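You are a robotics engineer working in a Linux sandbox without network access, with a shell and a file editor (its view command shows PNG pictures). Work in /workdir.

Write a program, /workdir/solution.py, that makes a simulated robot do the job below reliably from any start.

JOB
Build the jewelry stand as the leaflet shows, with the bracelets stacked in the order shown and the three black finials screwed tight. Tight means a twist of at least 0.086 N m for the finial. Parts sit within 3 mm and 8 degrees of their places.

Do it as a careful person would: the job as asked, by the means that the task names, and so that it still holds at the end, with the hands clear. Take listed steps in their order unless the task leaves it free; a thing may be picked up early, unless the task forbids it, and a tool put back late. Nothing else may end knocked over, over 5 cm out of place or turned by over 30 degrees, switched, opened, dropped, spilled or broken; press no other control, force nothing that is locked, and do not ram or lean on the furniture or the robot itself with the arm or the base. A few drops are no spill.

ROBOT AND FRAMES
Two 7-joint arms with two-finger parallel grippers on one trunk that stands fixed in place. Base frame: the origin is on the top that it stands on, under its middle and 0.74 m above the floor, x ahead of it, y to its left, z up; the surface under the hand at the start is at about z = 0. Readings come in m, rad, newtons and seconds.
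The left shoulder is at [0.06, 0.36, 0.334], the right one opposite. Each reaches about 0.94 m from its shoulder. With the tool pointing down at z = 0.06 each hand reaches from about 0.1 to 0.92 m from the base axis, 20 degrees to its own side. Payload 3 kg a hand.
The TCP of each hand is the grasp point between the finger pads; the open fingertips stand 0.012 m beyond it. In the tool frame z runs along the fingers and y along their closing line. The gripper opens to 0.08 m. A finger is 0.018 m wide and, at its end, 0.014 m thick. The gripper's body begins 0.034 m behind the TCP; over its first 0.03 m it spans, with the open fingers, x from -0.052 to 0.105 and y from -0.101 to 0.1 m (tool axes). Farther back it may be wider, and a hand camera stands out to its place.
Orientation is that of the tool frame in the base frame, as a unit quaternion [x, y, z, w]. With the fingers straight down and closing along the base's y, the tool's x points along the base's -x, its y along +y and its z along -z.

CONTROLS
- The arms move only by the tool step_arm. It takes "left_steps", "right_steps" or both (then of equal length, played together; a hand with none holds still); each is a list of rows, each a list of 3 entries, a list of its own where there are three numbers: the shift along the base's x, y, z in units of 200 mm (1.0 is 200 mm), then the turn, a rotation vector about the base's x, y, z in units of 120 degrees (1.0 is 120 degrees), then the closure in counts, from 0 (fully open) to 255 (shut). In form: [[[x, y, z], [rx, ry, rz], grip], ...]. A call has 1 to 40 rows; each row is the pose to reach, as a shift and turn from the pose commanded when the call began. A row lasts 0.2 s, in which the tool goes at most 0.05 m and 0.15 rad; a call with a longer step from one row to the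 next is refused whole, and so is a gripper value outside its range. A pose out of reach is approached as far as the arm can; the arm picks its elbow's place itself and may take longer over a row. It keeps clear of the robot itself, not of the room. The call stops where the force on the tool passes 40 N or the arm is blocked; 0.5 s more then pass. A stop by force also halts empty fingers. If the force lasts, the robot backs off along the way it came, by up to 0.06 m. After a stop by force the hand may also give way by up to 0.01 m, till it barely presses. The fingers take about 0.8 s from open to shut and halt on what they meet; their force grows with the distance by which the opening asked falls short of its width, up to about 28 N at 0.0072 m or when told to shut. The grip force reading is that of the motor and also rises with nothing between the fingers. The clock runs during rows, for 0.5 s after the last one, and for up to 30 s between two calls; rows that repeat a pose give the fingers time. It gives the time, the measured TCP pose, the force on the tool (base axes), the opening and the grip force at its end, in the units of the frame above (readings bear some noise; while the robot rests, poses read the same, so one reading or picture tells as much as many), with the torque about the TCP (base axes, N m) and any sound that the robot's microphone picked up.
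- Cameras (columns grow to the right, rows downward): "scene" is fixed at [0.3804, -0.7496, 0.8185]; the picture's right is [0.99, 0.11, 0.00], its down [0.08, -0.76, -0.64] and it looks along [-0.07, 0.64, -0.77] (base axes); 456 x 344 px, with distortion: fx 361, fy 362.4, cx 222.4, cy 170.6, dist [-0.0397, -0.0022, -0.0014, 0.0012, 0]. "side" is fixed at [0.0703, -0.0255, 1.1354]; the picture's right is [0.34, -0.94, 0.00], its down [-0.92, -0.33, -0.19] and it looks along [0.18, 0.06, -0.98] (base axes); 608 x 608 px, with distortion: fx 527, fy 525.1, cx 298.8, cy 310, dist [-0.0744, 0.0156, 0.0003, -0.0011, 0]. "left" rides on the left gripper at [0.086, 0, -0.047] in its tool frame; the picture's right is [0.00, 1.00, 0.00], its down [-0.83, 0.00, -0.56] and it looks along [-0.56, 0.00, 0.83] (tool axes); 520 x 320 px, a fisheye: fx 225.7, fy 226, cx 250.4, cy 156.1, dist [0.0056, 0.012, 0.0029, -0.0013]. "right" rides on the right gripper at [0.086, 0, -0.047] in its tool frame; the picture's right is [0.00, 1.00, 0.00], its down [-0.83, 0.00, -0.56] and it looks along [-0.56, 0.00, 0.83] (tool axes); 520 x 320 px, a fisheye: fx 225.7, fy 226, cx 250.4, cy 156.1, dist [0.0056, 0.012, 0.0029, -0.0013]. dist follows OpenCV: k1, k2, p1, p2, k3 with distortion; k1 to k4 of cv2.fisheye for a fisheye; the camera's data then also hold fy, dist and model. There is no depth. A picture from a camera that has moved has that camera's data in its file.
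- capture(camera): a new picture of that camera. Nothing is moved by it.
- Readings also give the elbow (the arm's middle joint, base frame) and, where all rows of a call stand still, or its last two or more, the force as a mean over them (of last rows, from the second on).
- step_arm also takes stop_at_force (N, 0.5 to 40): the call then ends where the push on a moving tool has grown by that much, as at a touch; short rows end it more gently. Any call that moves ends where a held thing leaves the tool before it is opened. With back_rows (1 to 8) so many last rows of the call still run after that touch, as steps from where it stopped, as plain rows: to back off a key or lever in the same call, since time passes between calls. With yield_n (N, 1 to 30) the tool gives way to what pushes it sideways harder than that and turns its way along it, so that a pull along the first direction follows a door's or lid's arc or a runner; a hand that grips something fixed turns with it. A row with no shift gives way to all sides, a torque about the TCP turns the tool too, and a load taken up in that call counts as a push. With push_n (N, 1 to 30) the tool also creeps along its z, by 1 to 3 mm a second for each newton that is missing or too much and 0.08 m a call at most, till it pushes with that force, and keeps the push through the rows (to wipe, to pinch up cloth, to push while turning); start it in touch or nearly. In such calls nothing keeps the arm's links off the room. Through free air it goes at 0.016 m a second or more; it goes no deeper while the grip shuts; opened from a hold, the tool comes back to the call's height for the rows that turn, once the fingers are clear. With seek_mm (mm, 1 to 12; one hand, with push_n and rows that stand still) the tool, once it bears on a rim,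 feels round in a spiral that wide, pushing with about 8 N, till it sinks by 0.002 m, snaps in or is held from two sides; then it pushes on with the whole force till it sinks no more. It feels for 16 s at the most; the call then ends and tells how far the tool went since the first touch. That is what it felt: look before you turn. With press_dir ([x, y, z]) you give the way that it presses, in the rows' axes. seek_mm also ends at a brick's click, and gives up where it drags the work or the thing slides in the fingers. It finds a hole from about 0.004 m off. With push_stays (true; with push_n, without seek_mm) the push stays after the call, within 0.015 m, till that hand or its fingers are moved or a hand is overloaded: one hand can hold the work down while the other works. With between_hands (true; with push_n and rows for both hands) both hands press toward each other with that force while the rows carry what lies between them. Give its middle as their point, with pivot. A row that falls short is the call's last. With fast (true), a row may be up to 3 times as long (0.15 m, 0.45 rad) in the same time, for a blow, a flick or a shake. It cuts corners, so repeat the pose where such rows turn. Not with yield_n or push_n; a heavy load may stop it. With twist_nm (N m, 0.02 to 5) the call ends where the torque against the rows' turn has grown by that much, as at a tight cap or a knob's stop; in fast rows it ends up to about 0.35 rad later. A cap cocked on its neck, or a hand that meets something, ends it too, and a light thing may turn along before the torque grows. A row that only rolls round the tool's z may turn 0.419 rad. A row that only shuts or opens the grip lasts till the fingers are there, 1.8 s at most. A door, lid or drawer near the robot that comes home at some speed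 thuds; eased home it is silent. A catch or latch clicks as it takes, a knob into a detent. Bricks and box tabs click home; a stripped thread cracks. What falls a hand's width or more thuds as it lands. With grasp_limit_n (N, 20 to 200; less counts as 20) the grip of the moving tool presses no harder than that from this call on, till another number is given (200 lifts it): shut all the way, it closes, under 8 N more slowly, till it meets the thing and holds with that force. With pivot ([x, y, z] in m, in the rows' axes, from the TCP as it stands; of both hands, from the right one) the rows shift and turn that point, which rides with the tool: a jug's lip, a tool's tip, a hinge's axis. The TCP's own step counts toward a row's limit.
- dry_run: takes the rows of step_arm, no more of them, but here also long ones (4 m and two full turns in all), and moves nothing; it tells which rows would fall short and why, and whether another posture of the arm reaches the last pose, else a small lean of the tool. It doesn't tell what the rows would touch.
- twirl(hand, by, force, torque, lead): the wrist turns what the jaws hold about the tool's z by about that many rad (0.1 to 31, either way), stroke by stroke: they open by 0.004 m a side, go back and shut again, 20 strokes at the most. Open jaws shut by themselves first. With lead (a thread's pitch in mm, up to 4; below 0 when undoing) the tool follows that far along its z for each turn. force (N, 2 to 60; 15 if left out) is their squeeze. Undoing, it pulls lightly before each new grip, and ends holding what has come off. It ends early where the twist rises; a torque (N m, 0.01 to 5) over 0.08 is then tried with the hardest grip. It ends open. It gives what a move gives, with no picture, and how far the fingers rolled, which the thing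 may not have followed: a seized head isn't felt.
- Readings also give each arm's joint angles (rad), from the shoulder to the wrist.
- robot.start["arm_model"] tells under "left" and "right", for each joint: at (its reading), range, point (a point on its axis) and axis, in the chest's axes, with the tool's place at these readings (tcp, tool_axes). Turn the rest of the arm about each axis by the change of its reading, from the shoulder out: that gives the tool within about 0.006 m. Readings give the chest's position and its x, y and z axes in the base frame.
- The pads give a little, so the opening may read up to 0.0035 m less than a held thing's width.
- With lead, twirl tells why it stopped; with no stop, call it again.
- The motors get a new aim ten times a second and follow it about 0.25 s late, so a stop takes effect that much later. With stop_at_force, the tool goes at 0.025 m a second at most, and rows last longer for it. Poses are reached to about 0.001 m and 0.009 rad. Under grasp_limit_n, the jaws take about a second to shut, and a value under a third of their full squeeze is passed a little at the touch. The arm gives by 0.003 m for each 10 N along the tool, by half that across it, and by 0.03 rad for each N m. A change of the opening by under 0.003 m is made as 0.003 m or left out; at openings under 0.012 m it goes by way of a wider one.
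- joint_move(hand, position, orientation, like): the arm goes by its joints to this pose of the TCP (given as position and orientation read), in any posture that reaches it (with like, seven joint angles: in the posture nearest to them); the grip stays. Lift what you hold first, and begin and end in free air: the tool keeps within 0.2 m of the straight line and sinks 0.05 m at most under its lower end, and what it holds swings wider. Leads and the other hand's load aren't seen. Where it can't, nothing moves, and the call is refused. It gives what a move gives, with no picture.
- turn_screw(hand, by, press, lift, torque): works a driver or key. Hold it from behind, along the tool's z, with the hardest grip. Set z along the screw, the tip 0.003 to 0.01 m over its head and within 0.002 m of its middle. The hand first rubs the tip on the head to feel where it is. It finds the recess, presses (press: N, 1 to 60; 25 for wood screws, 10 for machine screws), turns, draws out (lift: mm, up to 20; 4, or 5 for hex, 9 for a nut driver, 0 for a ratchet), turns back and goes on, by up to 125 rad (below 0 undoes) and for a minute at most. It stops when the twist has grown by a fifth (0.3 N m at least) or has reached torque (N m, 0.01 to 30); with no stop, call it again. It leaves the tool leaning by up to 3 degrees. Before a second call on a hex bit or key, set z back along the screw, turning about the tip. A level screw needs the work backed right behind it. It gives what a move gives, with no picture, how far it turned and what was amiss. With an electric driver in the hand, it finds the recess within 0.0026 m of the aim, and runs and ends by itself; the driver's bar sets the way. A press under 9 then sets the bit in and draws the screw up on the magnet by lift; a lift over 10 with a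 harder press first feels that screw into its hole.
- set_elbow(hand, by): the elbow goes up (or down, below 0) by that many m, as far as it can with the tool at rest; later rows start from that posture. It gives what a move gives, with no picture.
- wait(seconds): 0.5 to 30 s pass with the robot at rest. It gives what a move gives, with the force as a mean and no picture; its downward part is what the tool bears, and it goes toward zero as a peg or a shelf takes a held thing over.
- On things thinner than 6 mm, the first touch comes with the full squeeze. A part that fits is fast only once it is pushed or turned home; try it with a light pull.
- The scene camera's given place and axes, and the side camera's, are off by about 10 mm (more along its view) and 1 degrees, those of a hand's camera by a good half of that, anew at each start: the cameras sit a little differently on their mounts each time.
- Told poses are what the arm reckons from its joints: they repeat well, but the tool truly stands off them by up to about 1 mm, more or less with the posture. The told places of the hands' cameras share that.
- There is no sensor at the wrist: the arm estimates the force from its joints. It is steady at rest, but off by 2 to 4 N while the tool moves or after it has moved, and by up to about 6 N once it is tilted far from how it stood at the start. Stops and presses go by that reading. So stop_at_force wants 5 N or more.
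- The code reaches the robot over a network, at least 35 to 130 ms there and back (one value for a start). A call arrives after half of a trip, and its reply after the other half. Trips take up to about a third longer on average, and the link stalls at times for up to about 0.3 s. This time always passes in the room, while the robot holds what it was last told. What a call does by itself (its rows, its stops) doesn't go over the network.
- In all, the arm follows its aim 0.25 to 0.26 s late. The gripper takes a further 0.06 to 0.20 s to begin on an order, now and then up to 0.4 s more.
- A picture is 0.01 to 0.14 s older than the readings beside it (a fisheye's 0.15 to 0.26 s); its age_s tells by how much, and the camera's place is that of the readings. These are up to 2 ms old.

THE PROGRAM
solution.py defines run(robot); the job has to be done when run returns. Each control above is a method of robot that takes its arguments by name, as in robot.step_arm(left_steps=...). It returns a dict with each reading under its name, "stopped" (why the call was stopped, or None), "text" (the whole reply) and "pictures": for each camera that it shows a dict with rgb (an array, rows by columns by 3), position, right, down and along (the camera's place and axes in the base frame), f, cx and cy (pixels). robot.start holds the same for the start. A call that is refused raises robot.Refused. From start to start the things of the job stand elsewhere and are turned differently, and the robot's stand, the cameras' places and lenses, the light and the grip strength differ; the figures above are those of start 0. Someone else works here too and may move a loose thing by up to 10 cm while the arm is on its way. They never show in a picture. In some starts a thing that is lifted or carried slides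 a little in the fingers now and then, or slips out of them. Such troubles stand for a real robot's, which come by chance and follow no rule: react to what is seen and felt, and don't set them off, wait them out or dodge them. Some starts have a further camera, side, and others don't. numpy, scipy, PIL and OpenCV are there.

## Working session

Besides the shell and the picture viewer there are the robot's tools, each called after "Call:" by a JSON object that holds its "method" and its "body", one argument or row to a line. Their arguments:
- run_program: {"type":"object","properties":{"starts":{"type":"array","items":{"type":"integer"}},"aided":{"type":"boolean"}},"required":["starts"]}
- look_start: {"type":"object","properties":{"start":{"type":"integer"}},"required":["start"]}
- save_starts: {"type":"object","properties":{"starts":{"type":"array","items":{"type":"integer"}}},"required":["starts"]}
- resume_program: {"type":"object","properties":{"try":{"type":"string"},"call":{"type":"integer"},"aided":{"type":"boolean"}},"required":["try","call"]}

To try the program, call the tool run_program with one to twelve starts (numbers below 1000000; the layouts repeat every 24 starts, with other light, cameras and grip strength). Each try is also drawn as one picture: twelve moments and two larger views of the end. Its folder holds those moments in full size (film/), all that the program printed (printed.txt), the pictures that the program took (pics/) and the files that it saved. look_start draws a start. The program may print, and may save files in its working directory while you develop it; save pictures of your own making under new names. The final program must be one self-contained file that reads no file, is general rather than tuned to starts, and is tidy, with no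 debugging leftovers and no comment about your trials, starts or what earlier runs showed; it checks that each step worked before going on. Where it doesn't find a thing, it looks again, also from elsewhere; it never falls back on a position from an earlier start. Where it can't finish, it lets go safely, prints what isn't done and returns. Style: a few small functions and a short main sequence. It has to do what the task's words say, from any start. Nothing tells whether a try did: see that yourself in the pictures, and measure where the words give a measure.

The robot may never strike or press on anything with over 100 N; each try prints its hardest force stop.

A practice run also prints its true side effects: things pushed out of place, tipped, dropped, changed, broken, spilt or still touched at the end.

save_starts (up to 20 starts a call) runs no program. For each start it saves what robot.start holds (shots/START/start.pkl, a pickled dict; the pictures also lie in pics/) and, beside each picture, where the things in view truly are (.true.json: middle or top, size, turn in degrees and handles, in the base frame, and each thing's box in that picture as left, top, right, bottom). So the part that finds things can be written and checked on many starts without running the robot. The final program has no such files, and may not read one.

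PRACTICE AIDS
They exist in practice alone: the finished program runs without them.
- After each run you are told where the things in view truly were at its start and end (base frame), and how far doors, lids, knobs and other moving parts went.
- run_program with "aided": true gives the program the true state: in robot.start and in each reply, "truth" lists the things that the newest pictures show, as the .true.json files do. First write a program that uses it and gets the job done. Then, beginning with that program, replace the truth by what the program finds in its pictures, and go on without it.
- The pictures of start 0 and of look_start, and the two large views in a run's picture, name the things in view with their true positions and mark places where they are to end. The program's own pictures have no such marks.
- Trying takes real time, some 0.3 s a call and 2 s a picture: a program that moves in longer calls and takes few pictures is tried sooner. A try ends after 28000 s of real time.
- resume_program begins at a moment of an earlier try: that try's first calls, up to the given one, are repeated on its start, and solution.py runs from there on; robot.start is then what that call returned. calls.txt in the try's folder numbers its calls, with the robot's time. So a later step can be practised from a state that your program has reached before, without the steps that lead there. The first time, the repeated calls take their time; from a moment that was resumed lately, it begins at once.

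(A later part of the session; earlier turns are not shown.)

```bash
cd /workdir && cat src/00_head.py src/10_shapes.py src/15_kinds.py
```

```text
"""Builds the jewelry stand as its leaflet shows, guided by the two hand cameras."""
from dataclasses import dataclass
from itertools import product

import cv2
import numpy as np
from scipy.optimize import linear_sum_assignment
from scipy.sparse.csgraph import dijkstra
from scipy.spatial import ConvexHull, cKDTree
from scipy.spatial.transform import Rotation

MM, DEG = 0.001, np.pi / 180
X, Y, Z = np.eye(3)
CHANCE = np.random.default_rng(0)


class Trouble(Exception):
    """A step did not work out."""


# ------------------------------------------------------------------ poses (4 x 4 matrices)

def shift(*xyz):
    pose = np.eye(4)
    pose[:3, 3] = np.ravel(xyz)
    return pose


def turn(rotvec):
    pose = np.eye(4)
    pose[:3, :3] = cv2.Rodrigues(np.asarray(rotvec, float))[0]
    return pose


def inv(pose):
    return np.linalg.inv(pose)


def place(pose):
    return pose[..., :3, 3]


def carried(pose, points):
    return points @ pose[:3, :3].T + pose[:3, 3]


def turn_between(a, b):
    return Rotation.from_matrix(b[:3, :3] @ a[:3, :3].T).as_rotvec()


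def nudged(pose, step):
    """The pose shifted by step[:3] and turned about its own origin by step[3:]."""
    out = turn(step[3:]) @ pose
    out[:3, 3] = place(pose) + step[:3]
    return out


def step_between(a, b):
    return np.r_[place(b) - place(a), turn_between(a, b)]


def spin(angle):
    """The step that only turns about the vertical."""
    return np.r_[0, 0, 0, angle * Z]


def norm(v):
    return np.linalg.norm(v, axis=-1)


def unit(v):
    return v / (norm(v)[..., None] + 1e-12)


def heading(pose):
    return np.arctan2(pose[1, 0], pose[0, 0])


def lean(pose):
    return np.arccos(np.clip(pose[2, 2], -1, 1))


def downward(yaw, pitch=0.0):
    """The tool pointing down; a positive pitch raises its camera's side."""
    return turn(yaw * Z) @ turn((np.pi + pitch) * Y)


# ------------------------------------------------------------------ shapes (drawn in mm)

class Solid:
    """A convex piece: its faces, points along its edges and points on its skin."""

    def __init__(self, corners, step):
        corners = np.asarray(corners, float) * MM
        hull = ConvexHull(corners)
        normals, edges, skin = hull.equations[:, :3], [], []
        for face, triangle in enumerate(hull.simplices):
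            for k, neighbour in enumerate(hull.neighbors[face]):
                if neighbour > face and normals[face] @ normals[neighbour] < 0.99999:
                    a, b = corners[np.delete(triangle, k)]
                    count = max(1, int(norm(b - a) / step))
                    edges += [[a + (b - a) * (i + 0.5) / count, b - a, normals[face], normals[neighbour]]
                              for i in range(count)]
            count = int(norm(np.ptp(corners[triangle], axis=0)) / (2 * step)) + 1
            mix = [(i, j, count - i - j) for i in range(count + 1) for j in range(count + 1 - i)]
            skin.append(np.array(mix) / count @ corners[triangle])
        skin = np.concatenate([corners] + skin)
        self.skin = skin[np.unique((skin / (1.5 * step)).round(), axis=0, return_index=True)[1]]
        self.faces = hull.equations[np.unique(hull.equations.round(6), axis=0, return_index=True)[1]]
        self.edges, self.middle = np.array(edges), corners.mean(0)
        self.radius, self.bounds = norm(corners - self.middle).max(), (corners.min(0), corners.max(0))

    def hides(self, eye, points, beyond=1.0):
        """Which rays from the eye, drawn out by the factor beyond, pass through the piece."""
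        hit = norm(np.cross(unit(points - eye), self.middle - eye)) < self.radius
        slopes = (points[hit] - eye) @ self.faces[:, :3].T + 1e-12
        meets = -(self.faces[:, :3] @ eye + self.faces[:, 3] + 0.1 * MM) / slopes
        hit[hit] = (np.where(slopes < 0, meets, 0).max(1)
                    < np.where(slopes > 0, meets, beyond).min(1, initial=beyond))
        return hit


class Shape:
    """Convex pieces of one colour and the rims on them. Where the pieces are fused, only the rims show."""

    def __init__(self, colour, pieces, rims=(), step=1.5, fused=False):
        self.colour = colour
        self.solids, rims = ([Solid(corners, step * MM) for corners in group] for group in (pieces, rims))
        self.edges = np.concatenate([s.edges for s in (rims if fused else self.solids + rims)])
        self.skin = np.concatenate([s.skin for s in self.solids])
        self.middle = (self.skin.min(0) + self.skin.max(0)) / 2
        self.radius = norm(self.skin - self.middle).max()

    def hides(self, eye, points, beyond=1.0):
        hit = norm(np.cross(unit(points - eye), self.middle - eye)) < self.radius
        if hit.any():
            hit[hit] = np.any([s.hides(eye, points[hit], beyond) for s in self.solids], axis=0)
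        return hit

    def edges_seen(self, eye, outline_only):
        """Points on the edges that show from the eye, with the directions along and out of them."""
        points, along, left, right = self.edges.transpose(1, 0, 2)
        facing = [((eye - points) * normal).sum(1) > 0 for normal in (left, right)]
        crease = facing[0] & facing[1] & ((left * right).sum(1) < 0.5)
        shown = (facing[0] != facing[1]) | (crease & (not outline_only))
        points, along = points[shown], along[shown]
        out = unit(np.cross(along, points - eye))
        out *= np.where((out * (left + right)[shown]).sum(1) < 0, -1, 1)[:, None]
        hidden = self.hides(eye, points + 0.5 * MM * out, 9.0) if outline_only else self.hides(eye, points)
        return points[~hidden], along[~hidden], out[~hidden]


def block(length, width, low, high, x=0, y=0):
    return list(product((x - length / 2, x + length / 2), (y - width / 2, y + width / 2), (low, high)))


def lathed(profile, x=0, y=0, angles=np.arange(32) * np.pi / 16):
    return [(x + r * np.cos(a), y + r * np.sin(a), z) for r, z in profile for a in angles]


def square_rim(width, z, x=0, y=0):
    return block(width, width, z, z + 0.02, x, y)


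def round_rim(radius, z, x=0, y=0):
    return lathed([(radius, z), (radius, z + 0.02)], x, y)


def bracelet_shape(colour):
    section = [(31.7, 0), (37.6, 0), (38.4, 0.9), (38.4, 15.1), (37.6, 16), (31.7, 16)]
    return Shape(colour, [lathed(section, angles=np.array([k, k + 1]) * np.pi / 16) for k in range(32)],
                 [lathed(section), round_rim(31.7, 0), round_rim(31.7, 16)], step=3, fused=True)


def post_shape(length):
    return Shape("brass", [block(12, 12, 0, length - 19), block(8, 8, length - 19, length - 9.5),
                           lathed([(2.6, length - 9.5), (2.6, length)], angles=np.arange(12) * np.pi / 6)])


ROUND = 24
MAT_TOP, MARBLE_TOP = 6, 18
SOCKETS = {"tall": (-90, 48), "medium": (0, 48), "short": (90, 48)}
POST_LENGTHS = {"tall": 210, "medium": 170, "short": 130}
COLUMN_PEG, CONE_PEGS, RECESS = (-88, -26), [(-12, -32), (36, -32)], (98, -28)
BRACELET_ORDER = ["red", "yellow", "teal"]
HOLDER_SLOTS = [(85, 200), (85, 255), (85, 310)]

SLAB = Shape("marble", [block(276, 140, 0, MARBLE_TOP)], step=4)
FITTINGS = ([block(21, 21, MARBLE_TOP, 40, *at) for at in SOCKETS.values()]
            + [lathed([(6, MARBLE_TOP), (6, 34.5)], *COLUMN_PEG)]
            + [lathed([(4, MARBLE_TOP), (4, 28)], *at) for at in CONE_PEGS])
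BASE = Shape("marble", [block(276, 140, 0, MARBLE_TOP)] + FITTINGS, step=2.5,
             rims=[square_rim(13, 40, *at) for at in SOCKETS.values()] + [round_rim(28.3, MARBLE_TOP, *RECESS)])
COLUMN = Shape("purple", [lathed([(27, 0), (27, 58), (24.7, 66), (20.3, 70), (15, 72)])], step=3)
CONE = Shape("pink", [lathed([(14, 0), (14, 14), (4.1, 56), (2, 58)])])
CUP = Shape("brass", [lathed([(25.8, 0), (27, 1.2), (27, 18)])], [round_rim(23.4, 18)], step=2.5)
BRACELETS = {colour: bracelet_shape(colour) for colour in BRACELET_ORDER}
POSTS = {size: post_shape(length) for size, length in POST_LENGTHS.items()}
BAR = Shape("brass", [block(18, 18, 0, 10)] + [block(47, 9.4, 0, 10, x) for x in (-32.5, 32.5)]
            + [block(6, 9.4, 10, 18, x) for x in (-53, 53)], [square_rim(9.4, 10)])
FINIAL = Shape("black", [lathed([(11.9, 0), (11.9, 13.5), (10, 18.5), (6.8, 21.5), (3.5, 23)])])

# The work place, drawn from the middle of the mat: post holder, two rails and the walls.
MAT = Shape("mat", [block(280, 800, 0, MAT_TOP)], step=4)
RACKS = Shape("wood", [block(33, 148, MAT_TOP, 24, 85, 255)]
              + [block(130, 8, MAT_TOP, 14, -50, y) for y in (205, 275)], step=2)
WALLS = Shape("wall", [block(1000, 10, 0, 900, -100, 650), block(10, 1300, 0, 900, 370)], step=12)
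LEAFLET = Shape("marble", [[(x, y, z) for x, z in ((0, 5), (3, 3), (145, 265), (148, 263)) for y in (-210, 210)]],
                step=4)

# The robot's fixed parts: the feet of its arms and the camera mast between them.
FEET = Shape("robot", [lathed([(74, 0), (74, 30), (58, 140), (58, 260)], 60, y)
                       + block(170, 170, 0, 30, -10, y) for y in (-360, 360)]
             + [lathed([(50, 0), (50, 60)], 30), block(130, 50, 60, 130, 20),
                block(60, 60, 130, 131, 0) + block(60, 60, 900, 901, -250)], step=6)
FINGER = Shape("robot", [block(21, 17, -7, 13.5, 0, 7), block(21, 12, -8, -7, 0, 10) + block(24, 25, -36, -20, 0, 15)])
PALM = Shape("robot", [block(50, 210, -35, -33) + block(66, 210, -100, -60)], step=10)


@dataclass(eq=False)
class Body:
    shape: Shape
    pose: np.ndarray

    @property
    def middle(self):
        return carried(self.pose, self.shape.middle)

    @property
    def skin(self):
        return carried(self.pose, self.shape.skin)

    def hides(self, eye, points):
        back = inv(self.pose)
        return self.shape.hides(carried(back, eye), carried(back, points))


@dataclass(eq=False)
class Kind:
    """A sort of part. Heights are in mm over its foot."""
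    name: str
    shape: Shape
    count: int
    width: float  # between the pads
    grip: float  # height at which it is held
    entry: float  # height over its seat at which it first meets it
    snug: float  # height over its seat from which on it must be in line with it
    turns: int = ROUND  # the ways round in which it fits its seat
    small: bool = False  # its pose in the fingers does not show well, so it has to be taken standing flat
    thread: float = 0  # how far it is screwed down


KINDS = {kind.name: kind for kind in [
    Kind("column", COLUMN, 1, 54, 46, 17, 17),
    Kind("cone", CONE, 2, 28, 25.5, 10, 10),
    Kind("cup", CUP, 1, 54, 21.5, 6, 6),
    *(Kind(f"{colour} bracelet", BRACELETS[colour], 1, 76.8, 21, 72, 16) for colour in BRACELET_ORDER),
    *(Kind(f"{size} post", POSTS[size], 1, 12, length - 30, 22, 22, 4) for size, length in POST_LENGTHS.items()),
    Kind("bar", BAR, 3, 18, 13.5, 19, 10, 2, small=True),
    Kind("finial", FINIAL, 3, 23.8, 19.5, 9, 9, small=True, thread=4.8)]}


class Part(Body):
    def __init__(self, kind, pose):
        super().__init__(kind.shape, pose)
        self.kind, self.moves = kind, 0

    @property
    def rolled(self):
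        """Whether this is a bar that lies on its side or back."""
        return self.shape is BAR and lean(self.pose) > 1.1
```

```bash
cd /workdir && cat src/20_vision.py src/30_kin.py src/40_arm.py
```

```text
# ------------------------------------------------------------------ pictures

def ramp(value, none, full):
    return np.clip((value - none) / (full - none), 0, 1)


class View:
    """A picture of a hand's camera, with the pose of the tool that took it."""

    def __init__(self, arm, picture, tool, opening):
        self.arm, self.picture, self.tool, self.opening = arm, picture, tool, opening
        self.light = cv2.GaussianBlur((np.float32(picture["rgb"]) / 255) ** 2.2, (0, 0), 0.6)
        self.maps = {}

    @property
    def eye(self):
        return self.tool @ self.arm.mount

    def pixels(self, points):
        lens, local = self.picture, carried(inv(self.eye), points)
        angle = np.arctan2(norm(local[:, :2]), local[:, 2])
        spread = angle * np.polyval([*lens["dist"][::-1], 1], np.minimum(angle, 1.5) ** 2)
        return unit(local[:, :2]) * spread[:, None] * [lens["f"], lens["fy"]] + [lens["cx"], lens["cy"]]

    def sees(self, points, others=()):
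        """Which points lie in the picture with neither the hand nor another body in front."""
        lens, pixels = self.picture, self.pixels(points)
        shown = (((pixels > 3) & (pixels < np.subtract(self.light.shape[1::-1], 4))).all(1)
                 & (norm(pixels - [lens["cx"], lens["cy"]]) < 1.06 * lens["f"]))
        hand = [Body(FINGER, self.tool @ turn(side * Z) @ shift(0, self.opening / 2, 0)) for side in (0, np.pi)]
        for body in [*hand, Body(PALM, self.tool), *others]:
            shown[shown] = ~body.hides(place(self.eye), points[shown])
        return shown

    def likeness(self, colour):
        """How well each pixel agrees with a material's colour, from 0 to 1."""
        if colour not in self.maps:
            r, g, b = np.log(255 * self.light ** (1 / 2.2) + 8).transpose(2, 0, 1)
            red, yellow = r - g, g - b
            mat = (red < -0.03) & (red > -0.3) & (yellow > 0.15) & (g > 4.3)
            if mat.sum() > 2000:
                red, yellow = red - np.median(red[mat]) - 0.13, yellow - np.median(yellow[mat]) + 0.30
            bright = np.maximum(r, g)
            lit = ramp(bright - np.percentile(bright, 70), -1.0, -0.5)
            gold = ramp(yellow, 0.48, 0.75) * ramp(red, -0.08, 0.02) * ramp(red, 0.95, 0.75)
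            self.maps[colour] = np.float32({
                "mat": ramp(red, 0.1, -0.05) * ramp(red, -0.45, -0.3) * ramp(yellow, 0.12, 0.2),
                "marble": ramp(red, -0.08, -0.02) * ramp(red, 0.26, 0.19) * ramp(yellow, 0.32, 0.23) * lit,
                "brass": np.maximum(gold, 0.5 * ramp(g, 5.45, 5.55)),
                "yellow": gold,
                "red": ramp(red, 0.45, 0.8) * ramp(yellow, -0.15, 0) * ramp(red - yellow, 0.1, 0.3),
                "teal": ramp(red, -0.22, -0.5),
                "pink": ramp(red - yellow, 0, 0.15) * ramp(red, 0.15, 0.27) * ramp(red, 0.75, 0.6)
                * ramp(yellow, -0.15, -0.05),
                "purple": ramp(red - yellow, 0, 0.25) * ramp(yellow + 0.25 * lit, 0.25, 0.1),
                "black": ramp(bright - np.percentile(bright, 70), -0.65, -1.0) * ramp(red, -0.06, 0.02)
                * ramp(red, 0.45, 0.3) * ramp(yellow, 0.55, 0.4) * ramp(yellow, -0.15, -0.05),
            }[colour])
        return self.maps[colour]


def sampled(image, pixels):
    pixels = np.float32(pixels)
    return cv2.remap(image, pixels[..., 0], pixels[..., 1], cv2.INTER_CUBIC)


def coloured(points, colour, views, others=()):
    """How well the points agree with a colour in the views that see them."""
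    values = np.concatenate([sampled(view.likeness(colour), view.pixels(points)[None])[0][view.sees(points, others)]
                             for view in views])
    return values.sum() / max(1, len(values))


def edge_matches(body, view, reach, by_colour, others):
    """Points on the body's edges, how far out (px) the picture has each edge, how clearly, and its length."""
    points, along, out = body.shape.edges_seen(carried(inv(body.pose), place(view.eye)), by_colour)
    points, along, out = carried(body.pose, points), along @ body.pose[:3, :3].T, out @ body.pose[:3, :3].T
    shown = view.sees(points, others)
    if not shown.any():
        return np.zeros((0, 3)), np.zeros((0, 3)), np.zeros(0), np.zeros(0), np.zeros(0)
    points, along, out = points[shown], along[shown], out[shown]
    pixels = view.pixels(points)
    rates = np.stack([(view.pixels(points + 1e-5 * axis) - pixels) / 1e-5 for axis in (X, Y, Z)], axis=2)
    tangent = unit(np.einsum("nij,nj->ni", rates, along))
    normal = tangent[:, ::-1] * [1, -1]
    normal *= np.where(np.einsum("ni,nij,nj->n", normal, rates, out) < 0, -1, 1)[:, None]

    offsets = np.arange(-reach - 2, reach + 2.1, 0.5)
    image = view.likeness(body.shape.colour) if by_colour else view.light
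    profile = sum(sampled(image, (pixels + k * tangent)[:, None] + offsets[:, None] * normal[:, None])
                  for k in (-1, 0, 1)) / 3
    if by_colour:
        strength, offsets = (profile[:, :-4] - profile[:, 4:]) / 0.3, offsets[2:-2]
    else:
        level = np.sqrt(profile.mean((1, 2)) + 0.003)[:, None]
        strength, offsets = norm(profile[:, 2:] - profile[:, :-2]) / level / 0.05, offsets[1:-1]
    before, at, after = strength[:, :-2], strength[:, 1:-1], strength[:, 2:]
    peaks = np.sqrt(at.clip(0)) * (at >= before) * (at >= after) * np.exp(-0.7 * (offsets[1:-1] / reach) ** 2)
    best = np.arange(len(points)), peaks.argmax(1)
    between = (before[best] - after[best]) / (before[best] - 2 * at[best] + after[best] - 1e-9)
    return (points, np.einsum("ni,nij->nj", normal, rates), offsets[1:-1][best[1]] + 0.25 * between.clip(-1, 1),
            ramp(at[best], 0.25, 1) * (peaks[best] > 0), norm(along))


def refine(body, views, doubt, by_colour=(), by_edges=(3, 2, 2, 1.5), others=(), mount=False, axes=None):
    """Move the body, and if asked the camera on its mount, till its edges lie on those in the views.

    doubt is how far the pose may be off: mm along and degrees about the given axes. The other
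    figures are the search widths (px) of the rounds. Gives the share of edges that were found.
    """
    first, arm, found = body.pose, views[0].arm, 0.0
    others = [other for other in others if other is not body]
    spread = np.r_[np.multiply(doubt, [MM] * 3 + [DEG] * 3), [0.02 if mount else 1e-7] * 6]
    axes = shift(place(first)) if axes is None else axes
    stiffness = np.kron(np.eye(4), axes[:3, :3]) / spread
    stiffness[3:6] += np.cross(np.eye(3), place(axes) - place(first)) @ stiffness[:3]
    stiffness = stiffness @ stiffness.T
    for colour, reach in [(True, r) for r in by_colour] + [(False, r) for r in by_edges]:
        rows, gaps, clarity, telling = [], [], [], []
        for view in views:
            points, rate, gap, clear, length = edge_matches(body, view, reach, colour, others)
            rows.append(np.c_[rate, np.cross(points - place(body.pose), rate), -rate @ view.tool[:3, :3],
                              -np.cross(points - place(view.eye), rate) @ view.tool[:3, :3]])
            gaps, clarity = np.r_[gaps, gap], np.r_[clarity, clear]
            telling = np.r_[telling, 1 / length.clip(0.008, 0.06)]
        if len(gaps) < 12:
            return 0.0
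        rows, step = np.concatenate(rows), np.zeros(12)
        pull = stiffness @ np.r_[step_between(body.pose, first), np.zeros(6)]
        for scale in np.geomspace(1, 0.22, 7) * reach:
            weights = 0.5 * clarity / (1 + ((gaps - rows @ step) / scale) ** 2) / max(1, reach / 2) ** 2
            step = np.linalg.solve((rows.T * weights) @ rows + stiffness, (rows.T * weights) @ gaps + pull)
        body.pose = nudged(body.pose, step[:6])
        if mount:
            arm.mount = nudged(arm.mount, step[6:])
        found = np.average(clarity * np.exp(-0.5 * ((gaps - rows @ step) / 0.7) ** 2), weights=telling)
    return found


CELL = 2 * MM
FLOOR = np.mgrid[-0.06:0.66:CELL, -0.8:0.9:CELL].transpose(1, 2, 0)


def floor_map(views, colour, height, others):
    """The likeness of a colour over a level plane, as the views that see each spot agree on it."""
    points = np.c_[FLOOR.reshape(-1, 2), np.full(FLOOR.size // 2, height)].reshape(*FLOOR.shape[:2], 3)
    total, weight = 0, 0.02
    for view in views:
        coarse = points[::2, ::2].reshape(-1, 3)
        trust = view.sees(coarse, others) * unit(place(view.eye) - coarse)[:, 2] ** 2
        trust = cv2.resize(trust.reshape(points[::2, ::2].shape[:2]), FLOOR.shape[1::-1])
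        pixels = view.pixels(points.reshape(-1, 3)).reshape(FLOOR.shape)
        total, weight = total + trust * sampled(view.likeness(colour), pixels), weight + trust
    return np.float32(total / weight)


def footprint_matches(floor, shape, rest, yaws, count):
    """The best places for a shape that rests so, at any of the yaws: (score, pose), best first."""
    half, scores = int(shape.radius / CELL) + 9, []
    for yaw in yaws:
        mask = np.zeros((2 * half + 1,) * 2, np.uint8)
        for solid in shape.solids:
            cells = carried(turn(yaw * Z) @ rest, solid.skin - shape.middle)[:, 1::-1] / CELL + half
            cv2.fillConvexPoly(mask, cv2.convexHull(np.int32(cells.round())), 1)
        apart = cv2.distanceTransform(1 - mask, cv2.DIST_L2, 3)
        border = (apart > 2) & (apart < 7)
        scores.append(cv2.filter2D(floor, -1, np.float32(mask / mask.sum() - border / border.sum()),
                                   borderType=cv2.BORDER_CONSTANT))
    best, which, matches = np.max(scores, axis=0), np.argmax(scores, axis=0), []
    height = -carried(rest, shape.skin - shape.middle)[:, 2].min()
    for _ in range(count):
        cell = np.unravel_index(best.argmax(), best.shape)
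        pose = shift(*FLOOR[cell], height) @ turn(yaws[which[cell]] * Z) @ rest @ shift(-shape.middle)
        matches.append((best[cell], pose))
        taken = np.zeros(best.shape, np.uint8)
        cells = (carried(pose, shape.skin)[:, :2] - FLOOR[0, 0]) / CELL
        cv2.fillConvexPoly(taken, cv2.convexHull(np.int32(cells[:, ::-1].round())), 1)
        best[cv2.dilate(taken, np.ones((9, 9))) > 0] = -1
    return matches


# ------------------------------------------------------------------ the arm's joints

UPPER_ARM, FOREARM = np.array([0.0825, 0, 0.316]), np.array([-0.0825, 0, 0.384])
WRIST_OFFSET, TOOL_LENGTH = 0.088, 0.207


def spins(axis, angles):
    x, y, z = axis
    cross = np.array([[0, -z, y], [z, 0, -x], [-y, x, 0]])
    angles = np.asarray(angles)[:, None, None]
    return np.eye(3) + np.sin(angles) * cross + (1 - np.cos(angles)) * (cross @ cross)


class Linkage:
    """Forward and inverse kinematics of one arm, for many postures at once."""

    def __init__(self, model, chest):
        self.shoulder = np.add(model["point"][0], chest)
        self.low, self.high = np.transpose(model["range"])
        self.mirror = np.sign(model["axis"][0][2])
        self.signs = np.where(np.arange(7) % 2, 1, self.mirror)

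    def frames(self, postures):
        """Each joint's axes and origin, and the tool's pose."""
        angles, axes = np.atleast_2d(postures) * self.signs, [np.eye(3)]
        for i in range(7):
            axes.append(axes[-1] @ spins(Y if i % 2 else Z, angles[:, i]))
        elbow = self.shoulder + axes[3] @ UPPER_ARM
        wrist = elbow + axes[4] @ FOREARM
        flange = wrist - WRIST_OFFSET * axes[6][..., 0]
        tools = np.tile(np.eye(4), (len(angles), 1, 1))
        tools[:, :3, :3], tools[:, :3, 3] = axes[7], flange + TOOL_LENGTH * axes[7][..., 2]
        return axes[1:], [self.shoulder + 0 * elbow] * 3 + [elbow, wrist, wrist, flange], tools

    def slack(self, postures):
        """The least distance of any joint from its limit."""
        return np.minimum(postures - self.low, self.high - postures).min(-1)

    def postures(self, tool):
        """Postures within the joints' ranges that put the tool at this pose."""
        q7 = np.tile(np.linspace(self.low[6], self.high[6], 130) * self.mirror, 2)
        r6 = tool[:3, :3] @ spins(Z, -q7)
        reach = place(tool) - TOOL_LENGTH * tool[:3, 2] + WRIST_OFFSET * r6[..., 0] - self.shoulder
        a, b = norm(UPPER_ARM), norm(FOREARM)
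        x, y, z = np.einsum("nij,ni->jn", r6, reach)
        with np.errstate(invalid="ignore"):
            q4 = (np.arccos((norm(reach) ** 2 - a * a - b * b) / (2 * a * b))
                  + np.arccos(UPPER_ARM @ FOREARM / (a * b)))
            seen = spins(Y, -q4) @ UPPER_ARM + FOREARM
            q6 = np.repeat([1, -1], 130) * np.arccos(seen[:, 2] / np.hypot(x, z)) - np.arctan2(x, z)
        q5 = np.arctan2(0, seen[:, 0]) - np.arctan2(y, np.cos(q6) * x + np.sin(q6) * z)
        r3 = r6 @ spins(Y, -q6) @ spins(Z, -q5) @ spins(Y, -q4)
        q = np.c_[np.arctan2(r3[:, 1, 2], r3[:, 0, 2]), np.arccos(np.clip(r3[:, 2, 2], -1, 1)),
                  np.arctan2(r3[:, 2, 1], -r3[:, 2, 0]), q4, q5, q6, q7]
        q = np.r_[q, q * [1, -1, 1, 1, 1, 1, 1] + [np.pi, 0, np.pi, 0, 0, 0, 0]] * self.signs
        q = self.low + (q - self.low) % (2 * np.pi)
        return q[self.slack(q) > 0]

    def followed(self, posture, tool, count=6):
        """The postures passed while the tool goes straight to a pose with the least joint motion."""
        passed = [posture]
        for left in [*range(count, 0, -1), 1]:
            axes, origins, now = self.frames(passed[-1])
            about = np.array([axes[i][0, :, 1 if i % 2 else 2] for i in range(7)]) * self.signs[:, None]
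            jacobian = np.c_[np.cross(about, place(now) - np.concatenate(origins)), about].T
            step = np.linalg.solve(jacobian @ jacobian.T + 1e-5 * np.eye(6), step_between(now[0], tool) / left)
            passed.append(passed[-1] + jacobian.T @ step)
        return np.array(passed)


# ------------------------------------------------------------------ one arm

WIDE = 0.08
# The hand as boxes in the tool's frame (mm): low and high x, y and z.
HAND_BOXES = [(-24, 24, -103, 103, -45, -33.5), (-33, 33, -105, 105, -104, -42), (-54, -30, -19, 19, -84, -42.5),
              (30, 85, -12, 12, -99, -62), (76, 106, -20, 20, -75, -47), (85, 116, -20, 20, -87, -59),
              (-45, 45, -45, 45, -160, -96), (-72, -20, -72, 72, -155, -118), (-8, 8, -97, 97, -125, -104)]
FINGER_BOXES = [(-9, 9, 0, 14, -8, 12), (-10.5, 10.5, 0, 21, -20, -5), (-11, 11, 0, 27, -36, -18)]
# The links as balls: the joint that they ride on, their middle and their radius (mm).
LINK_BALLS = [(1, 0, 60, 0, 75), (1, 0, -60, 0, 75), (1, 0, 0, 110, 75), (1, 0, 0, 210, 70),
              (3, 0, 50, 0, 72), (3, 0, -50, 0, 72), (3, -82, 0, 100, 70), (3, -82, 0, 190, 75), (3, -82, 0, 280, 90),
              (4, 0, 55, 0, 62), (4, 0, -55, 0, 62), (6, 0, 0, -35, 58), (6, 0, 0, 40, 55)]
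HAND_BALLS = [(6, 0, y, 140, 55) for y in (-70, 0, 70)] + [(6, 90, 0, 140, 45), (6, 0, 0, 190, 60)]
BALLS = LINK_BALLS + HAND_BALLS


def hand_boxes(opening):
    """The hand's boxes as low and high corners."""
    hand, finger = (np.reshape(boxes, (-1, 3, 2)).transpose(0, 2, 1) * MM for boxes in (HAND_BOXES, FINGER_BOXES))
    finger = finger + opening / 2 * Y
    return np.sort(np.r_[hand, finger, finger * [1, -1, 1]], axis=1)


def hand_corners(opening):
    return hand_boxes(opening)[:, list(product((0, 1), repeat=3)), range(3)].reshape(-1, 3)


class Arm:
    """The controls and readings of one arm, and what it holds."""

    def __init__(self, robot, name):
        self.robot, self.name = robot, name
        self.linkage = Linkage(robot.start["arm_model"][name], robot.start["chest position"])
        self.closure, self.load = 0, None
        self.gripped = self.hold = self.pinch = None  # the load's pose in the hand at first and now, and its width
        self.read(robot.start)
        self.hover = self.tool
        eye = np.eye(4)
        eye[:3] = np.transpose([robot.start["pictures"][name][key] for key in ("right", "down", "along", "position")])
        self.mount = inv(self.tool) @ eye

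    def read(self, reply):
        self.tool = shift(reply[f"{self.name}_position"])
        self.tool[:3, :3] = Rotation.from_quat(reply[f"{self.name}_orientation"]).as_matrix()
        self.joints = np.array(reply[f"{self.name}_joint angles"])
        self.force = np.array(reply[f"{self.name}_ft_force"])
        self.twist = reply[f"{self.name}_wrist_torque"][2]
        self.opening = reply[f"{self.name}_gripper_width"]
        if self.load:
            self.load.pose = self.tool @ self.hold

    def call(self, control, **arguments):
        try:
            reply = getattr(self.robot, control)(**arguments)
        except self.robot.Refused as refusal:
            raise Trouble(f"{control} was refused: {refusal}")
        self.read(reply)
        return reply

    def steps(self, steps, openings=None, **options):
        rows = []
        for i, step in enumerate(steps):
            if openings:
                self.closure = int(np.clip(255 * (1 - openings[i] / WIDE), 0, 255))
            rows.append([(step[:3] / 0.2).tolist(), (step[3:] / (120 * DEG)).tolist(), self.closure])
        return self.call("step_arm", **{f"{self.name}_steps": rows}, **options)

    def slide(self, tool, pace=0.02, **options):
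        """Go straight to a pose, by so many metres a row."""
        step = step_between(self.tool, tool)
        count = min(40, int(max(norm(step[:3]) / pace, norm(step[3:]) / 0.12)) + 1)
        return self.steps([step * (i + 1) / count for i in range(count)], **options)

    def swing(self, posture):
        """Turn the joints evenly to a posture, or else lead the tool the same way. Tells whether either can be done."""
        linkage, led = self.linkage, [self.joints]
        way = linkage.frames(np.linspace(self.joints, posture, int(5 * abs(posture - self.joints).max()) + 2))[2][1:]
        try:
            self.call("joint_move", hand=self.name, position=place(way[-1]).tolist(), like=posture.tolist(),
                      orientation=Rotation.from_matrix(way[-1, :3, :3]).as_quat().tolist())
        except Trouble as trouble:
            for tool in way:
                led.append(linkage.followed(led[-1], tool, 2)[-1])
            print("  !!", trouble, self.name, self.joints, posture, led[-1])
            if abs(led[-1] - posture)[3:].max() > 0.6 or linkage.slack(np.array(led[1:])).min() < 0:
                return False
            for tool in way:
                if self.slide(tool)["stopped"] or norm(place(tool) - place(self.tool)) > 0.01:
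                    break
        self.hover = self.tool
        if norm(place(way[-1]) - place(self.tool)) > 5 * MM:
            raise Trouble(f"the {self.name} arm stopped on its way")
        return True

    def grip(self, opening):
        self.steps([np.zeros(6)], [opening])

    def look(self):
        self.call("wait", seconds=0.5)
        return View(self, self.robot.capture(camera=self.name)["pictures"][self.name], self.tool, self.opening)

    def balls(self, postures, table):
        """The middles of the balls in each posture, and their radii."""
        axes, origins, _ = self.linkage.frames(postures)
        middles = [origins[joint] + axes[joint] @ np.multiply(middle, MM) for joint, *middle, _ in table]
        return np.stack(middles, axis=1), np.array(table)[:, 4] * MM
```

```bash
cd /workdir && cat src/50_room.py src/60_bench.py
```

```text
# ------------------------------------------------------------------ keeping clear

FAR, RULED_OUT = 0.03, (np.inf, None)
GUARD = 0.021  # the robot keeps its hands this far from its own body


def cheapest(options, price, near_enough=0.05):
    """Of (cost, option) pairs, the one that costs least once price has added to it or ruled it out."""
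    best = np.inf, None
    for cost, option in sorted(options, key=lambda pair: pair[0]):
        if cost > best[0] - near_enough:
            break
        extra, result = price(option)
        if cost + extra < best[0]:
            best = cost + extra, result
    return best


class Room:
    """The free space round one arm, and the ways through it."""

    def __init__(self, bench, arm, without=None, parked=False):
        self.bench, self.arm, self.refused = bench, arm, []
        standing = bench.besides(without, *(hand.load for hand in bench.arms))
        self.tree = cKDTree(np.concatenate([body.skin for body in standing]))
        self.points = self.tree.data.T.copy()
        self.guards = GUARD * (np.arange(self.tree.n) < len(FEET.skin))
        other = bench.other(arm)
        (self.middles,), self.radii = other.balls(bench.parking(other) if parked else other.joints, BALLS)

    def hand_gap(self, tool, opening, touching_down=False):
        """The hand's distance from all things and, unless it is touching down, from the ground."""
        boxes, corners = hand_boxes(opening), carried(tool, hand_corners(opening))
        height = (corners[:, 2] - self.bench.ground(corners)).min()
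        if height < MM:
            return -FAR
        near = np.all([(row > low - FAR) & (row < high + FAR)
                       for row, low, high in zip(self.points, corners.min(0), corners.max(0))], axis=0)
        points = np.float32(tool[:3, :3].T @ (np.c_[self.points[:, near], self.middles.T] - tool[:3, 3:]))
        outside = (np.maximum(low - points, points - high) for low, high in np.float32(boxes[..., None]))
        apart = np.min([np.sqrt((by.clip(0) ** 2).sum(0)) + by.max(0).clip(max=0) for by in outside], axis=0)
        gap = (apart - np.r_[self.guards[near], self.radii]).min()
        return min(gap, FAR, FAR if touching_down else height)

    def body_gap(self, body):
        return min(FAR, self.tree.query(body.skin, distance_upper_bound=FAR)[0].min())

    def link_gaps(self, postures):
        middles, radii = self.arm.balls(postures, BALLS)
        links, hand = slice(4, len(LINK_BALLS)), slice(len(LINK_BALLS), None)
        to_things = self.tree.query(middles[:, links], distance_upper_bound=0.1 + FAR)[0] - radii[links]
        to_other = norm(middles[:, :, None] - self.middles) - self.radii - radii[:, None]
        to_itself = norm(middles[:, hand, None] - middles[:, None, :4]) - radii[:4] - radii[hand, None] + 0.02
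        return np.min([to_things.min(1), to_other.min((1, 2)), to_itself.min((1, 2))], axis=0).clip(max=FAR)

    def gap(self, posture):
        """The least distance of the arm and its load from anything."""
        arm, tool = self.arm, self.arm.linkage.frames(posture)[2][0]
        gap = min(self.hand_gap(tool, arm.opening), self.link_gaps(posture)[0])
        if arm.load:
            load = Body(arm.load.shape, tool @ arm.hold)
            gap = min(gap, self.body_gap(load), load.skin[:, 2].min() - MAT_TOP * MM)
        return gap

    def posture_for(self, tool, onward=None):
        """(strain, posture) for a pose from which the tool can go straight on to another."""
        linkage = self.arm.linkage
        postures = linkage.postures(tool)
        postures = postures[(linkage.slack(postures) > 0.04) & (abs(postures[:, [2, 4]]) < 1.2).all(1)]
        if len(postures):
            gaps = self.link_gaps(postures)
            strain = (postures[:, [2, 4]] ** 2).sum(1) + ramp(linkage.slack(postures), 0.3, 0) ** 2 + 1 - gaps / FAR
            for i in [i for i in np.argsort(strain) if gaps[i] > 10 * MM][:6:2]:
                passed = postures[[i]] if onward is None else linkage.followed(postures[i], onward, 3)
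                if linkage.slack(passed).min() > 0.03 and self.link_gaps(passed).min() > 5 * MM:
                    return strain[i], postures[i]
        return RULED_OUT

    def passable(self, start, end, margin):
        """Whether the joints can turn evenly from one posture to another."""
        coarse = self.arm.linkage.frames(np.linspace(start, end, 9))[2]
        ends = place(coarse[[0, -1]])
        if (any(norm(np.r_[start, end] - leg) < 0.05 for leg in self.refused)
                or place(coarse)[:, 2].min() < ends[:, 2].min() - 0.03
                or norm(place(coarse) - np.linspace(*ends, 9)).max() > 0.16):
            return False
        length = norm(np.diff(place(coarse), axis=0)).sum() + 0.12 * abs(np.diff(coarse[:, :3, :3], axis=0)).max(
            (1, 2)).sum()
        share = 0
        while share < 1:
            gap = self.gap(start + share * (end - start))
            if gap < min(15 * MM, margin + 0.1 * length * min(share, 1 - share)):
                return False
            share += max(0.8 * gap, 4 * MM) / (length + 1e-6)
        return True

    def stops(self, posture):
        """Postures to pass through that hold the tool higher than this one does."""
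        linkage = self.arm.linkage
        tool = linkage.frames(posture)[2][0]
        out = unit((place(tool) - linkage.shoulder) * [1, 1, 0])
        raised = [linkage.followed(posture, shift(up * Z + by * out) @ tool)[-1]
                  for up, by in product((0.06, 0.15, 0.27), (0, 0.07, 0.15, -0.12))]
        high = [np.array([side, back, 0, bend, 0, np.pi - bend - back, posture[6]])
                for side, (back, bend) in product((0, 0.6), ((-0.5, 2.3), (-0.3, 1.8)))]
        return [q for q in raised + high if linkage.slack(q) > 0.03 and self.gap(q) > 15 * MM]

    def way_out(self, posture, margin):
        """Postures that lead by small steps from a tight spot up into free air."""
        linkage, stops = self.arm.linkage, [posture]
        for step in CHANCE.normal([0, 0, 0.03, 0, 0, 0], [0.03, 0.03, 0.02, 0.12, 0.12, 0.2], (150, 6)):
            tool = linkage.frames(stops[-1])[2][0]
            onward = linkage.followed(stops[-1], nudged(tool, step), 2)[-1]
            if (tool[2, 3] < 0.42 and linkage.slack(onward) > 0.04 and abs(onward[[2, 4]]).max() < 1.2
                    and self.gap(onward) > margin / 0.7 and self.passable(stops[-1], onward, margin)):
                stops.append(onward)
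        return stops[1:]

    def chain(self, stops, margin):
        """The shortest clear chain of these postures from the second to the first, if there is one."""
        lengths, clear = norm(stops[:, None] - stops) + 0.3, set()
        while True:
            onward, chain = dijkstra(lengths, indices=0, return_predecessors=True)[1], [1]
            if onward[1] < 0:
                return None
            while chain[-1]:
                a, b = chain[-1], onward[chain[-1]]
                if (a, b) not in clear and not self.passable(stops[a], stops[b], margin):
                    lengths[a, b] = lengths[b, a] = np.inf
                    break
                clear.add((a, b))
                chain.append(b)
            else:
                return stops[chain[1:]]

    def route(self, goal):
        start = self.arm.joints
        stops, margin = [goal, start], 0.7 * min(self.gap(start), self.gap(goal)) - MM
        for more in (lambda _: [], self.stops, *[lambda posture: self.way_out(posture, margin)] * 3):
            stops += more(start) + more(goal)
            chain = self.chain(np.array(stops), margin)
            if chain is not None:
                return chain
        raise Trouble(f"the {self.arm.name} arm has no clear way")

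    def travel(self, goal):
        while goal is not None and len(self.refused) < 12:
            for posture in self.route(goal):
                if not self.arm.swing(posture):
                    self.refused.append(np.r_[self.arm.joints, posture])
                    break
            else:
                return
        raise Trouble(f"the {self.arm.name} arm cannot get there")


# ------------------------------------------------------------------ finding things

LEVEL = [0.003, 0.003, 0.003]  # doubt in height, roll and pitch of what lies flat


class Bench:
    """The two arms and all that is known to stand round them."""

    def __init__(self, robot):
        self.arms = [Arm(robot, "left"), Arm(robot, "right")]
        self.mat = self.base = None
        self.leaflets, self.loose, self.fitted = [], [], []
        self.letdowns = []  # spots where a part seemed to lie but could not be had
        self.whim = 0  # chance in the choice of views and grasps, so that a second try differs from the first

    def other(self, arm):
        return self.arms[arm is self.arms[0]]

    def parking(self, arm):
        """The posture in which an arm waits: high over its end of the mat, its shoulder clear of the posts."""
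        aside = np.clip(arm.linkage.mirror * self.mat.middle[1] - 0.11, -0.3, 0) / 0.35
        sockets = carried(self.base.pose, np.array([(*at, 0) for at in SOCKETS.values()]) * MM)
        aside += (0.25 - aside) * ramp(norm((sockets - arm.linkage.shoulder)[:, :2]).min(), 0.28, 0.23)
        return np.array([aside, -0.8, 0, 2.3, 0, 1.5, 0])

    def fixtures(self):
        return [Body(FEET, np.eye(4)), Body(RACKS, self.mat.pose), Body(WALLS, self.mat.pose)] + self.leaflets

    def bodies(self):
        return self.fixtures() + [self.base] + self.loose + self.fitted

    def besides(self, *bodies):
        return [body for body in self.bodies() if body not in bodies]

    def forget(self, *parts):
        self.loose = [part for part in self.loose if part not in parts]
        self.letdowns += [part.middle for part in parts]

    def upright(self, part):
        """The pose in which a part would stand flat where it is."""
        pose = shift(*part.middle[:2], 0) @ turn(heading(part.pose) * Z)
        return shift(self.ground(carried(pose, part.shape.skin)).max() * Z) @ pose

    def level_under(self, body, margin):
        return np.ptp(self.ground(body.skin + margin * unit((body.skin - body.middle) * [1, 1, 0]))) == 0

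    def ground(self, points):
        """The height of the table, or of the mat, rack or slab, under each point."""
        height = 0
        for pose, shape in ((self.mat.pose, MAT), (self.mat.pose, RACKS), (self.base.pose, SLAB)):
            spots = carried(inv(pose), points)[..., :2]
            for low, high in (solid.bounds for solid in shape.solids):
                height = np.maximum(height, (high[2] + pose[2, 3]) * ((spots > low[:2]) & (spots < high[:2])).all(-1))
        return height


def make_way(bench, arm):
    other = bench.other(arm)
    if abs(other.joints - bench.parking(other)).max() > 0.15:
        Room(bench, other).travel(bench.parking(other))


def look_at(bench, arm, point, distance, yaw, pitch, baseline=0.0, body=None):
    """Take a view of a point from about that side, or two views a baseline apart."""
    room, others = Room(bench, arm), bench.besides(body)

    def ends(tool):
        return [tool @ shift(0, side * baseline, 0) for side in (-0.5, 0.5)]

    def price(tool):
        if min(room.hand_gap(end, WIDE) for end in (tool, *ends(tool))) < 0.018:
            return RULED_OUT
        hidden = sum(other.hides(place(end @ arm.mount), body.skin[::9]).mean()
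                     for other, end in product(others, ends(tool))) if body else 0
        strain, posture = room.posture_for(*ends(tool))
        return (strain + 5 * hidden, posture) if posture is not None and room.gap(posture) > 0.01 else RULED_OUT

    options = []
    for turned, tipped, farther in product(np.arange(-6, 6) * 0.52, np.arange(-3, 4) * 0.2, (0, 0.05, 0.11)):
        tool = downward(yaw + turned, pitch + tipped)
        options.append((abs(turned) + 2 * abs(tipped) + 25 * farther + bench.whim * CHANCE.random(),
                        shift(point - carried(tool @ arm.mount, (distance + farther) * Z)) @ tool))
    room.travel(cheapest(options, price)[1])
    if arm.closure and not arm.load:
        arm.grip(WIDE)
    views = [arm.look()]
    if baseline:
        arm.slide(arm.tool @ shift(0, baseline, 0), 0.04)
        arm.hover = arm.tool
        views.append(arm.look())
    return views


def find_mat(bench, views):
    score, pose = footprint_matches(floor_map(views, "mat", 0.006, []), MAT, np.eye(4), np.arange(-5, 6) * 0.07, 1)[0]
    if score < 0.25:
        raise Trouble("the mat is not in view")
    bench.mat = Body(MAT, pose)
    refine(bench.mat, views, [30, 30, *LEVEL, 5], (12, 8, 5, 3), ())


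def find_base(bench, views):
    floor = floor_map(views, "marble", 0.024, bench.fixtures())
    score, pose = footprint_matches(floor, SLAB, np.eye(4), np.arange(36) * 5 * DEG, 1)[0]
    if score < 0.3:
        raise Trouble("the base is not in view")
    slab = Body(SLAB, shift(0, 0, MAT_TOP * MM) @ pose)
    refine(slab, views, [30, 30, *LEVEL, 5], (10, 6, 4), ())
    return fit_base(views, slab.pose)


def fit_base(views, pose):
    """The base that fits a slab at this pose, whichever way round it stands."""
    ways = [Body(BASE, pose @ turn(angle * Z)) for angle in (0, np.pi)]
    return max(ways, key=lambda base: refine(base, views, [5, 5, 1, 1, 1, 2]))


def follow_base(bench, views):
    """Find out whether the base has been moved, and with it all that it carries."""
    def fit(base):
        return refine(base, views, [3, 3, *LEVEL, 1], (), (4, 3, 2, 1.5))

    old, found = bench.base.pose, find_base(bench, views).pose
    stayed, moved = Body(BASE, old), Body(BASE, nudged(old, step_between(old, found) * [1, 1, 0, 0, 0, 1]))
    gain = fit(moved) - fit(stayed)
    print("  base gain %.2f" % gain, step_between(old, moved.pose) / UNITS)
    if gain > 0.1:
        for body in [bench.base, *bench.fitted]:
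            body.pose = moved.pose @ inv(old) @ body.pose


def find_leaflet(bench, views):
    def sheet(along):
        return Body(LEAFLET, bench.mat.pose @ shift(0.165, along, 0))

    strip = np.linspace([0.01, 0, 0.02], [0.08, 0, 0.14], 12)
    spots, bench.leaflets = np.arange(-0.55, 0.55, 0.01), []
    white = [coloured(carried(sheet(along).pose, strip), "marble", views) - 0.3 for along in spots]
    leaflet = sheet(spots[np.convolve(white, np.ones(43), "same").argmax()])
    fit = refine(leaflet, views, [20, 30, 2, 0.01, 1, 5], (16, 10, 6, 4), ())
    print("leaflet %.2f" % fit, step_between(bench.mat.pose, leaflet.pose) / ([MM] * 3 + [DEG] * 3))
    if fit < 0.1:
        raise Trouble("the leaflet is not in view")
    bench.leaflets = [leaflet]


def find_standing_posts(bench, views):
    """Tell which post stands in which slot of the holder, by where the brass ends."""
    def fit(post):
        under, over = (coloured(carried(post.pose, 2 * post.shape.middle + np.outer(heights, MM * Z)), "brass", views)
                       for heights in (range(-45, -10, 3), range(8, 30, 3)))
        return under - over

    posts = [[Part(KINDS[f"{size} post"], bench.mat.pose @ shift(np.r_[slot, MAT_TOP] * MM)) for slot in HOLDER_SLOTS]
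             for size in POST_LENGTHS]
    fits = np.array([[fit(post) for post in row] for row in posts])
    return [posts[i][j] for i, j in zip(*linear_sum_assignment(-fits)) if fits[i, j] > 0.3]


def find_lying(bench, views, kind, count):
    """The parts of a kind that lie on the table, the surest first."""
    others = bench.bodies()
    rest = turn(np.pi / 2 * Y * (kind.turns == 4))
    floor = floor_map(views, kind.shape.colour, min(0.02, np.ptp(carried(rest, kind.shape.skin)[:, 2]) / 2 + 0.003), others)
    floor *= (abs(FLOOR - bench.mat.middle[:2] + [0.06, 0]) < [0.3, 0.6]).all(-1) & (FLOOR[..., 0] > 0.07)
    found = []
    yaws = [0] if kind.turns == ROUND else np.arange(24) * 7.5 * DEG
    for score, pose in footprint_matches(floor, kind.shape, rest, yaws, count + 2):
        part = Part(kind, shift(0, 0, bench.ground(carried(pose, kind.shape.middle))) @ pose)
        score *= refine(part, views, [5, 5, 4, 3, 3, 5], (5, 3, 2), (), others)
        doubts = (sum(norm(spot - part.middle) < 0.02 for spot in bench.letdowns)
                  + sum(norm(other.skin - part.middle).min() < 0.014 for other in bench.loose + bench.fitted))
        if score > 0.05:
            found.append((score * 0.4 ** doubts * refine(part, views, [3] * 6, (), (2, 1.5, 1), others), part))
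    return [part for _, part in sorted(found, key=lambda f: -f[0])[:count]]


def first_look(bench):
    for arm in bench.arms:
        arm.slide(shift(-0.02, 0, 0.38 - arm.tool[2, 3]) @ arm.tool, 0.04)
        arm.slide(shift(0.37, arm.tool[1, 3], 0.36) @ downward(0, 34 * DEG), 0.04)
    views = [arm.look() for arm in bench.arms]
    find_mat(bench, views)
    bench.base = find_base(bench, views)
    bench.loose = [Part(KINDS["tall post"], bench.mat.pose @ shift(np.r_[slot, 20] * MM)) for slot in HOLDER_SLOTS]
    bench.leaflets = [Body(LEAFLET, bench.mat.pose @ shift(0.15, along, 0)) for along in (-0.2, 0.2)]


def calibrate(bench, arm):
    """Find how the camera truly sits on the hand, from views of the base from several sides."""
    make_way(bench, arm)
    views = [look_at(bench, arm, bench.base.middle, distance, arm.linkage.mirror * yaw * DEG, pitch * DEG)[0]
             for distance, yaw, pitch in [(0.3, 0, 34), (0.24, -50, 5), (0.22, 45, 20), (0.26, 110, 0), (0.26, 190, 25)]]
    slab = Body(SLAB, bench.base.pose)
    refine(slab, views, [20, 20, 2, 2, 2, 5], (16, 10, 6, 4), (), mount=True)
    bench.base = fit_base(views, slab.pose)
    fit = refine(bench.base, views, [20, 20, 5, 3, 3, 5], (), (4, 3, 2, 2, 1.5), mount=True)
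    print("calibrated", arm.name, fit, place(arm.mount) * 1000, bench.base.middle * 1000, lean(bench.base.pose) / DEG)
    if fit < 0.4:
        raise Trouble(f"the {arm.name} camera's views of the base do not agree")
    return views


def look_around(bench):
    """Views of the whole table, and of the holder from its side."""
    views = []
    for arm in bench.arms[::-1]:
        make_way(bench, arm)
        for along in (0.1, 0.4):
            views += look_at(bench, arm, bench.mat.middle - [0.06, arm.linkage.mirror * along, 0], 0.33, 0, 30 * DEG)
    for yaw in (-0.3, 0.3):
        views += look_at(bench, arm, carried(bench.mat.pose, np.r_[HOLDER_SLOTS[1], 110] * MM), 0.3, yaw, 0)
    return views


def take_stock(bench, views):
    """Forget the loose parts that are gone from their spots, and find all that are missing."""
    def missing(kind):
        return kind.count - sum(part.kind is kind for part in bench.fitted + bench.loose)

    print("  stock", *("%s %.2f" % (p.kind.name[:4], coloured(p.skin, p.shape.colour, views, bench.besides(p))) for p in bench.loose))
    bench.loose = [part for part in bench.loose if any(arm.load is part for arm in bench.arms)
                   or coloured(part.skin, part.shape.colour, views, bench.besides(part)) > 0.25]
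    bench.loose += [post for post in find_standing_posts(bench, views) if missing(post.kind)]
    for kind in filter(missing, KINDS.values()):
        bench.loose += find_lying(bench, views, kind, missing(kind))


def get_bearings(bench):
    first_look(bench)
    views = [view for arm in bench.arms for view in calibrate(bench, arm)]
    refine(bench.mat, views, [10, 10, *LEVEL, 2], (8, 6, 4), (), bench.bodies())
    views += look_around(bench)
    refine(bench.mat, views, [10, 10, *LEVEL, 2], (6, 4, 3), (), bench.bodies())
    find_leaflet(bench, views)
    bench.loose = []
    take_stock(bench, views)


def rests(part):
    """The turns in which a part may have come to rest."""
    if part.kind.turns == 4:
        now = shift(-place(part.pose)) @ part.pose
        return [now, turn(np.pi * Z) @ now]
    if part.kind.name == "bar":
        tilts = [angle * DEG * X for angle in (30, -30, 90, -90, 180)]
    else:
        angles = {"finial": (30, 90), "cone": (100,), "column": (90,)}.get(part.kind.name, ())
        tilts = [angle * DEG * turn(k * np.pi / 4 * Z)[:3, 0] for angle, k in product(angles, range(8))]
    return [turn(heading(part.pose) * Z) @ turn(tilt) for tilt in [0 * X] + tilts]


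def settle(bench, part, views):
    """Fit a part closely, trying each way in which it may rest. Gives the share of its edges found."""
    fits, others = [], bench.besides(part)
    if part.kind.turns == 4 and lean(part.pose) < 0.3:
        return refine(part, views, [3, 3, 1, 0.5, 0.5, 3], (), (4, 3, 2, 1.5), others)
    for rest in rests(part):
        body = Body(part.shape, shift(part.middle) @ rest @ shift(-part.shape.middle))
        refine(body, views, [10, 10, 6, 2, 2, 6], (12, 7), (), others)
        fit = refine(body, views, [5, 5, 5, 12, 12, 8], (4, 3), (2, 2, 1.5), others)
        sunk = np.percentile(bench.ground(body.skin) - body.skin[:, 2], 98) - 2 * MM
        fits.append((fit - 30 * max(0, sunk) - 0.02 * lean(body.pose), body.pose))
    fit, part.pose = max(fits, key=lambda f: f[0])
    flat = Body(part.shape, bench.upright(part))
    print("  settle v%d fit %.2f lean %.1f off flat %.1f" % (views[0].index, fit, lean(part.pose) / DEG, norm(flat.skin - part.skin).max() / MM), part.middle / MM)
    if norm(flat.skin - part.skin).max() < (8 if bench.level_under(flat, 2 * MM) else 2.5) * MM:
        height = flat.pose[2, 3]
        refine(flat, views, [3, 3, 1, *LEVEL[1:], 3], (), (3, 2, 1.5), others)
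        part.pose = shift((height - flat.pose[2, 3]) * Z) @ flat.pose
    return fit


def look_closely(bench, arm, part):
    """Views of a part from several sides."""
    away = part.middle - arm.linkage.shoulder
    yaw, distance = np.arctan2(away[1], away[0]), 0.12 + 0.7 * part.shape.radius + part.shape.middle[2]
    views = look_at(bench, arm, part.middle, distance, yaw, 0, 0.1, part)
    if part.kind.small:
        views += look_at(bench, arm, part.middle, distance, heading(arm.tool) + np.pi - 1.3 * np.sign(yaw), 0.2, 0.1, part)
    return views


def inspect(bench, arm, part):
    if settle(bench, part, look_closely(bench, arm, part)) < 0.35:
        bench.forget(part)
        raise Trouble(f"the {part.kind.name} is not where it was")
```

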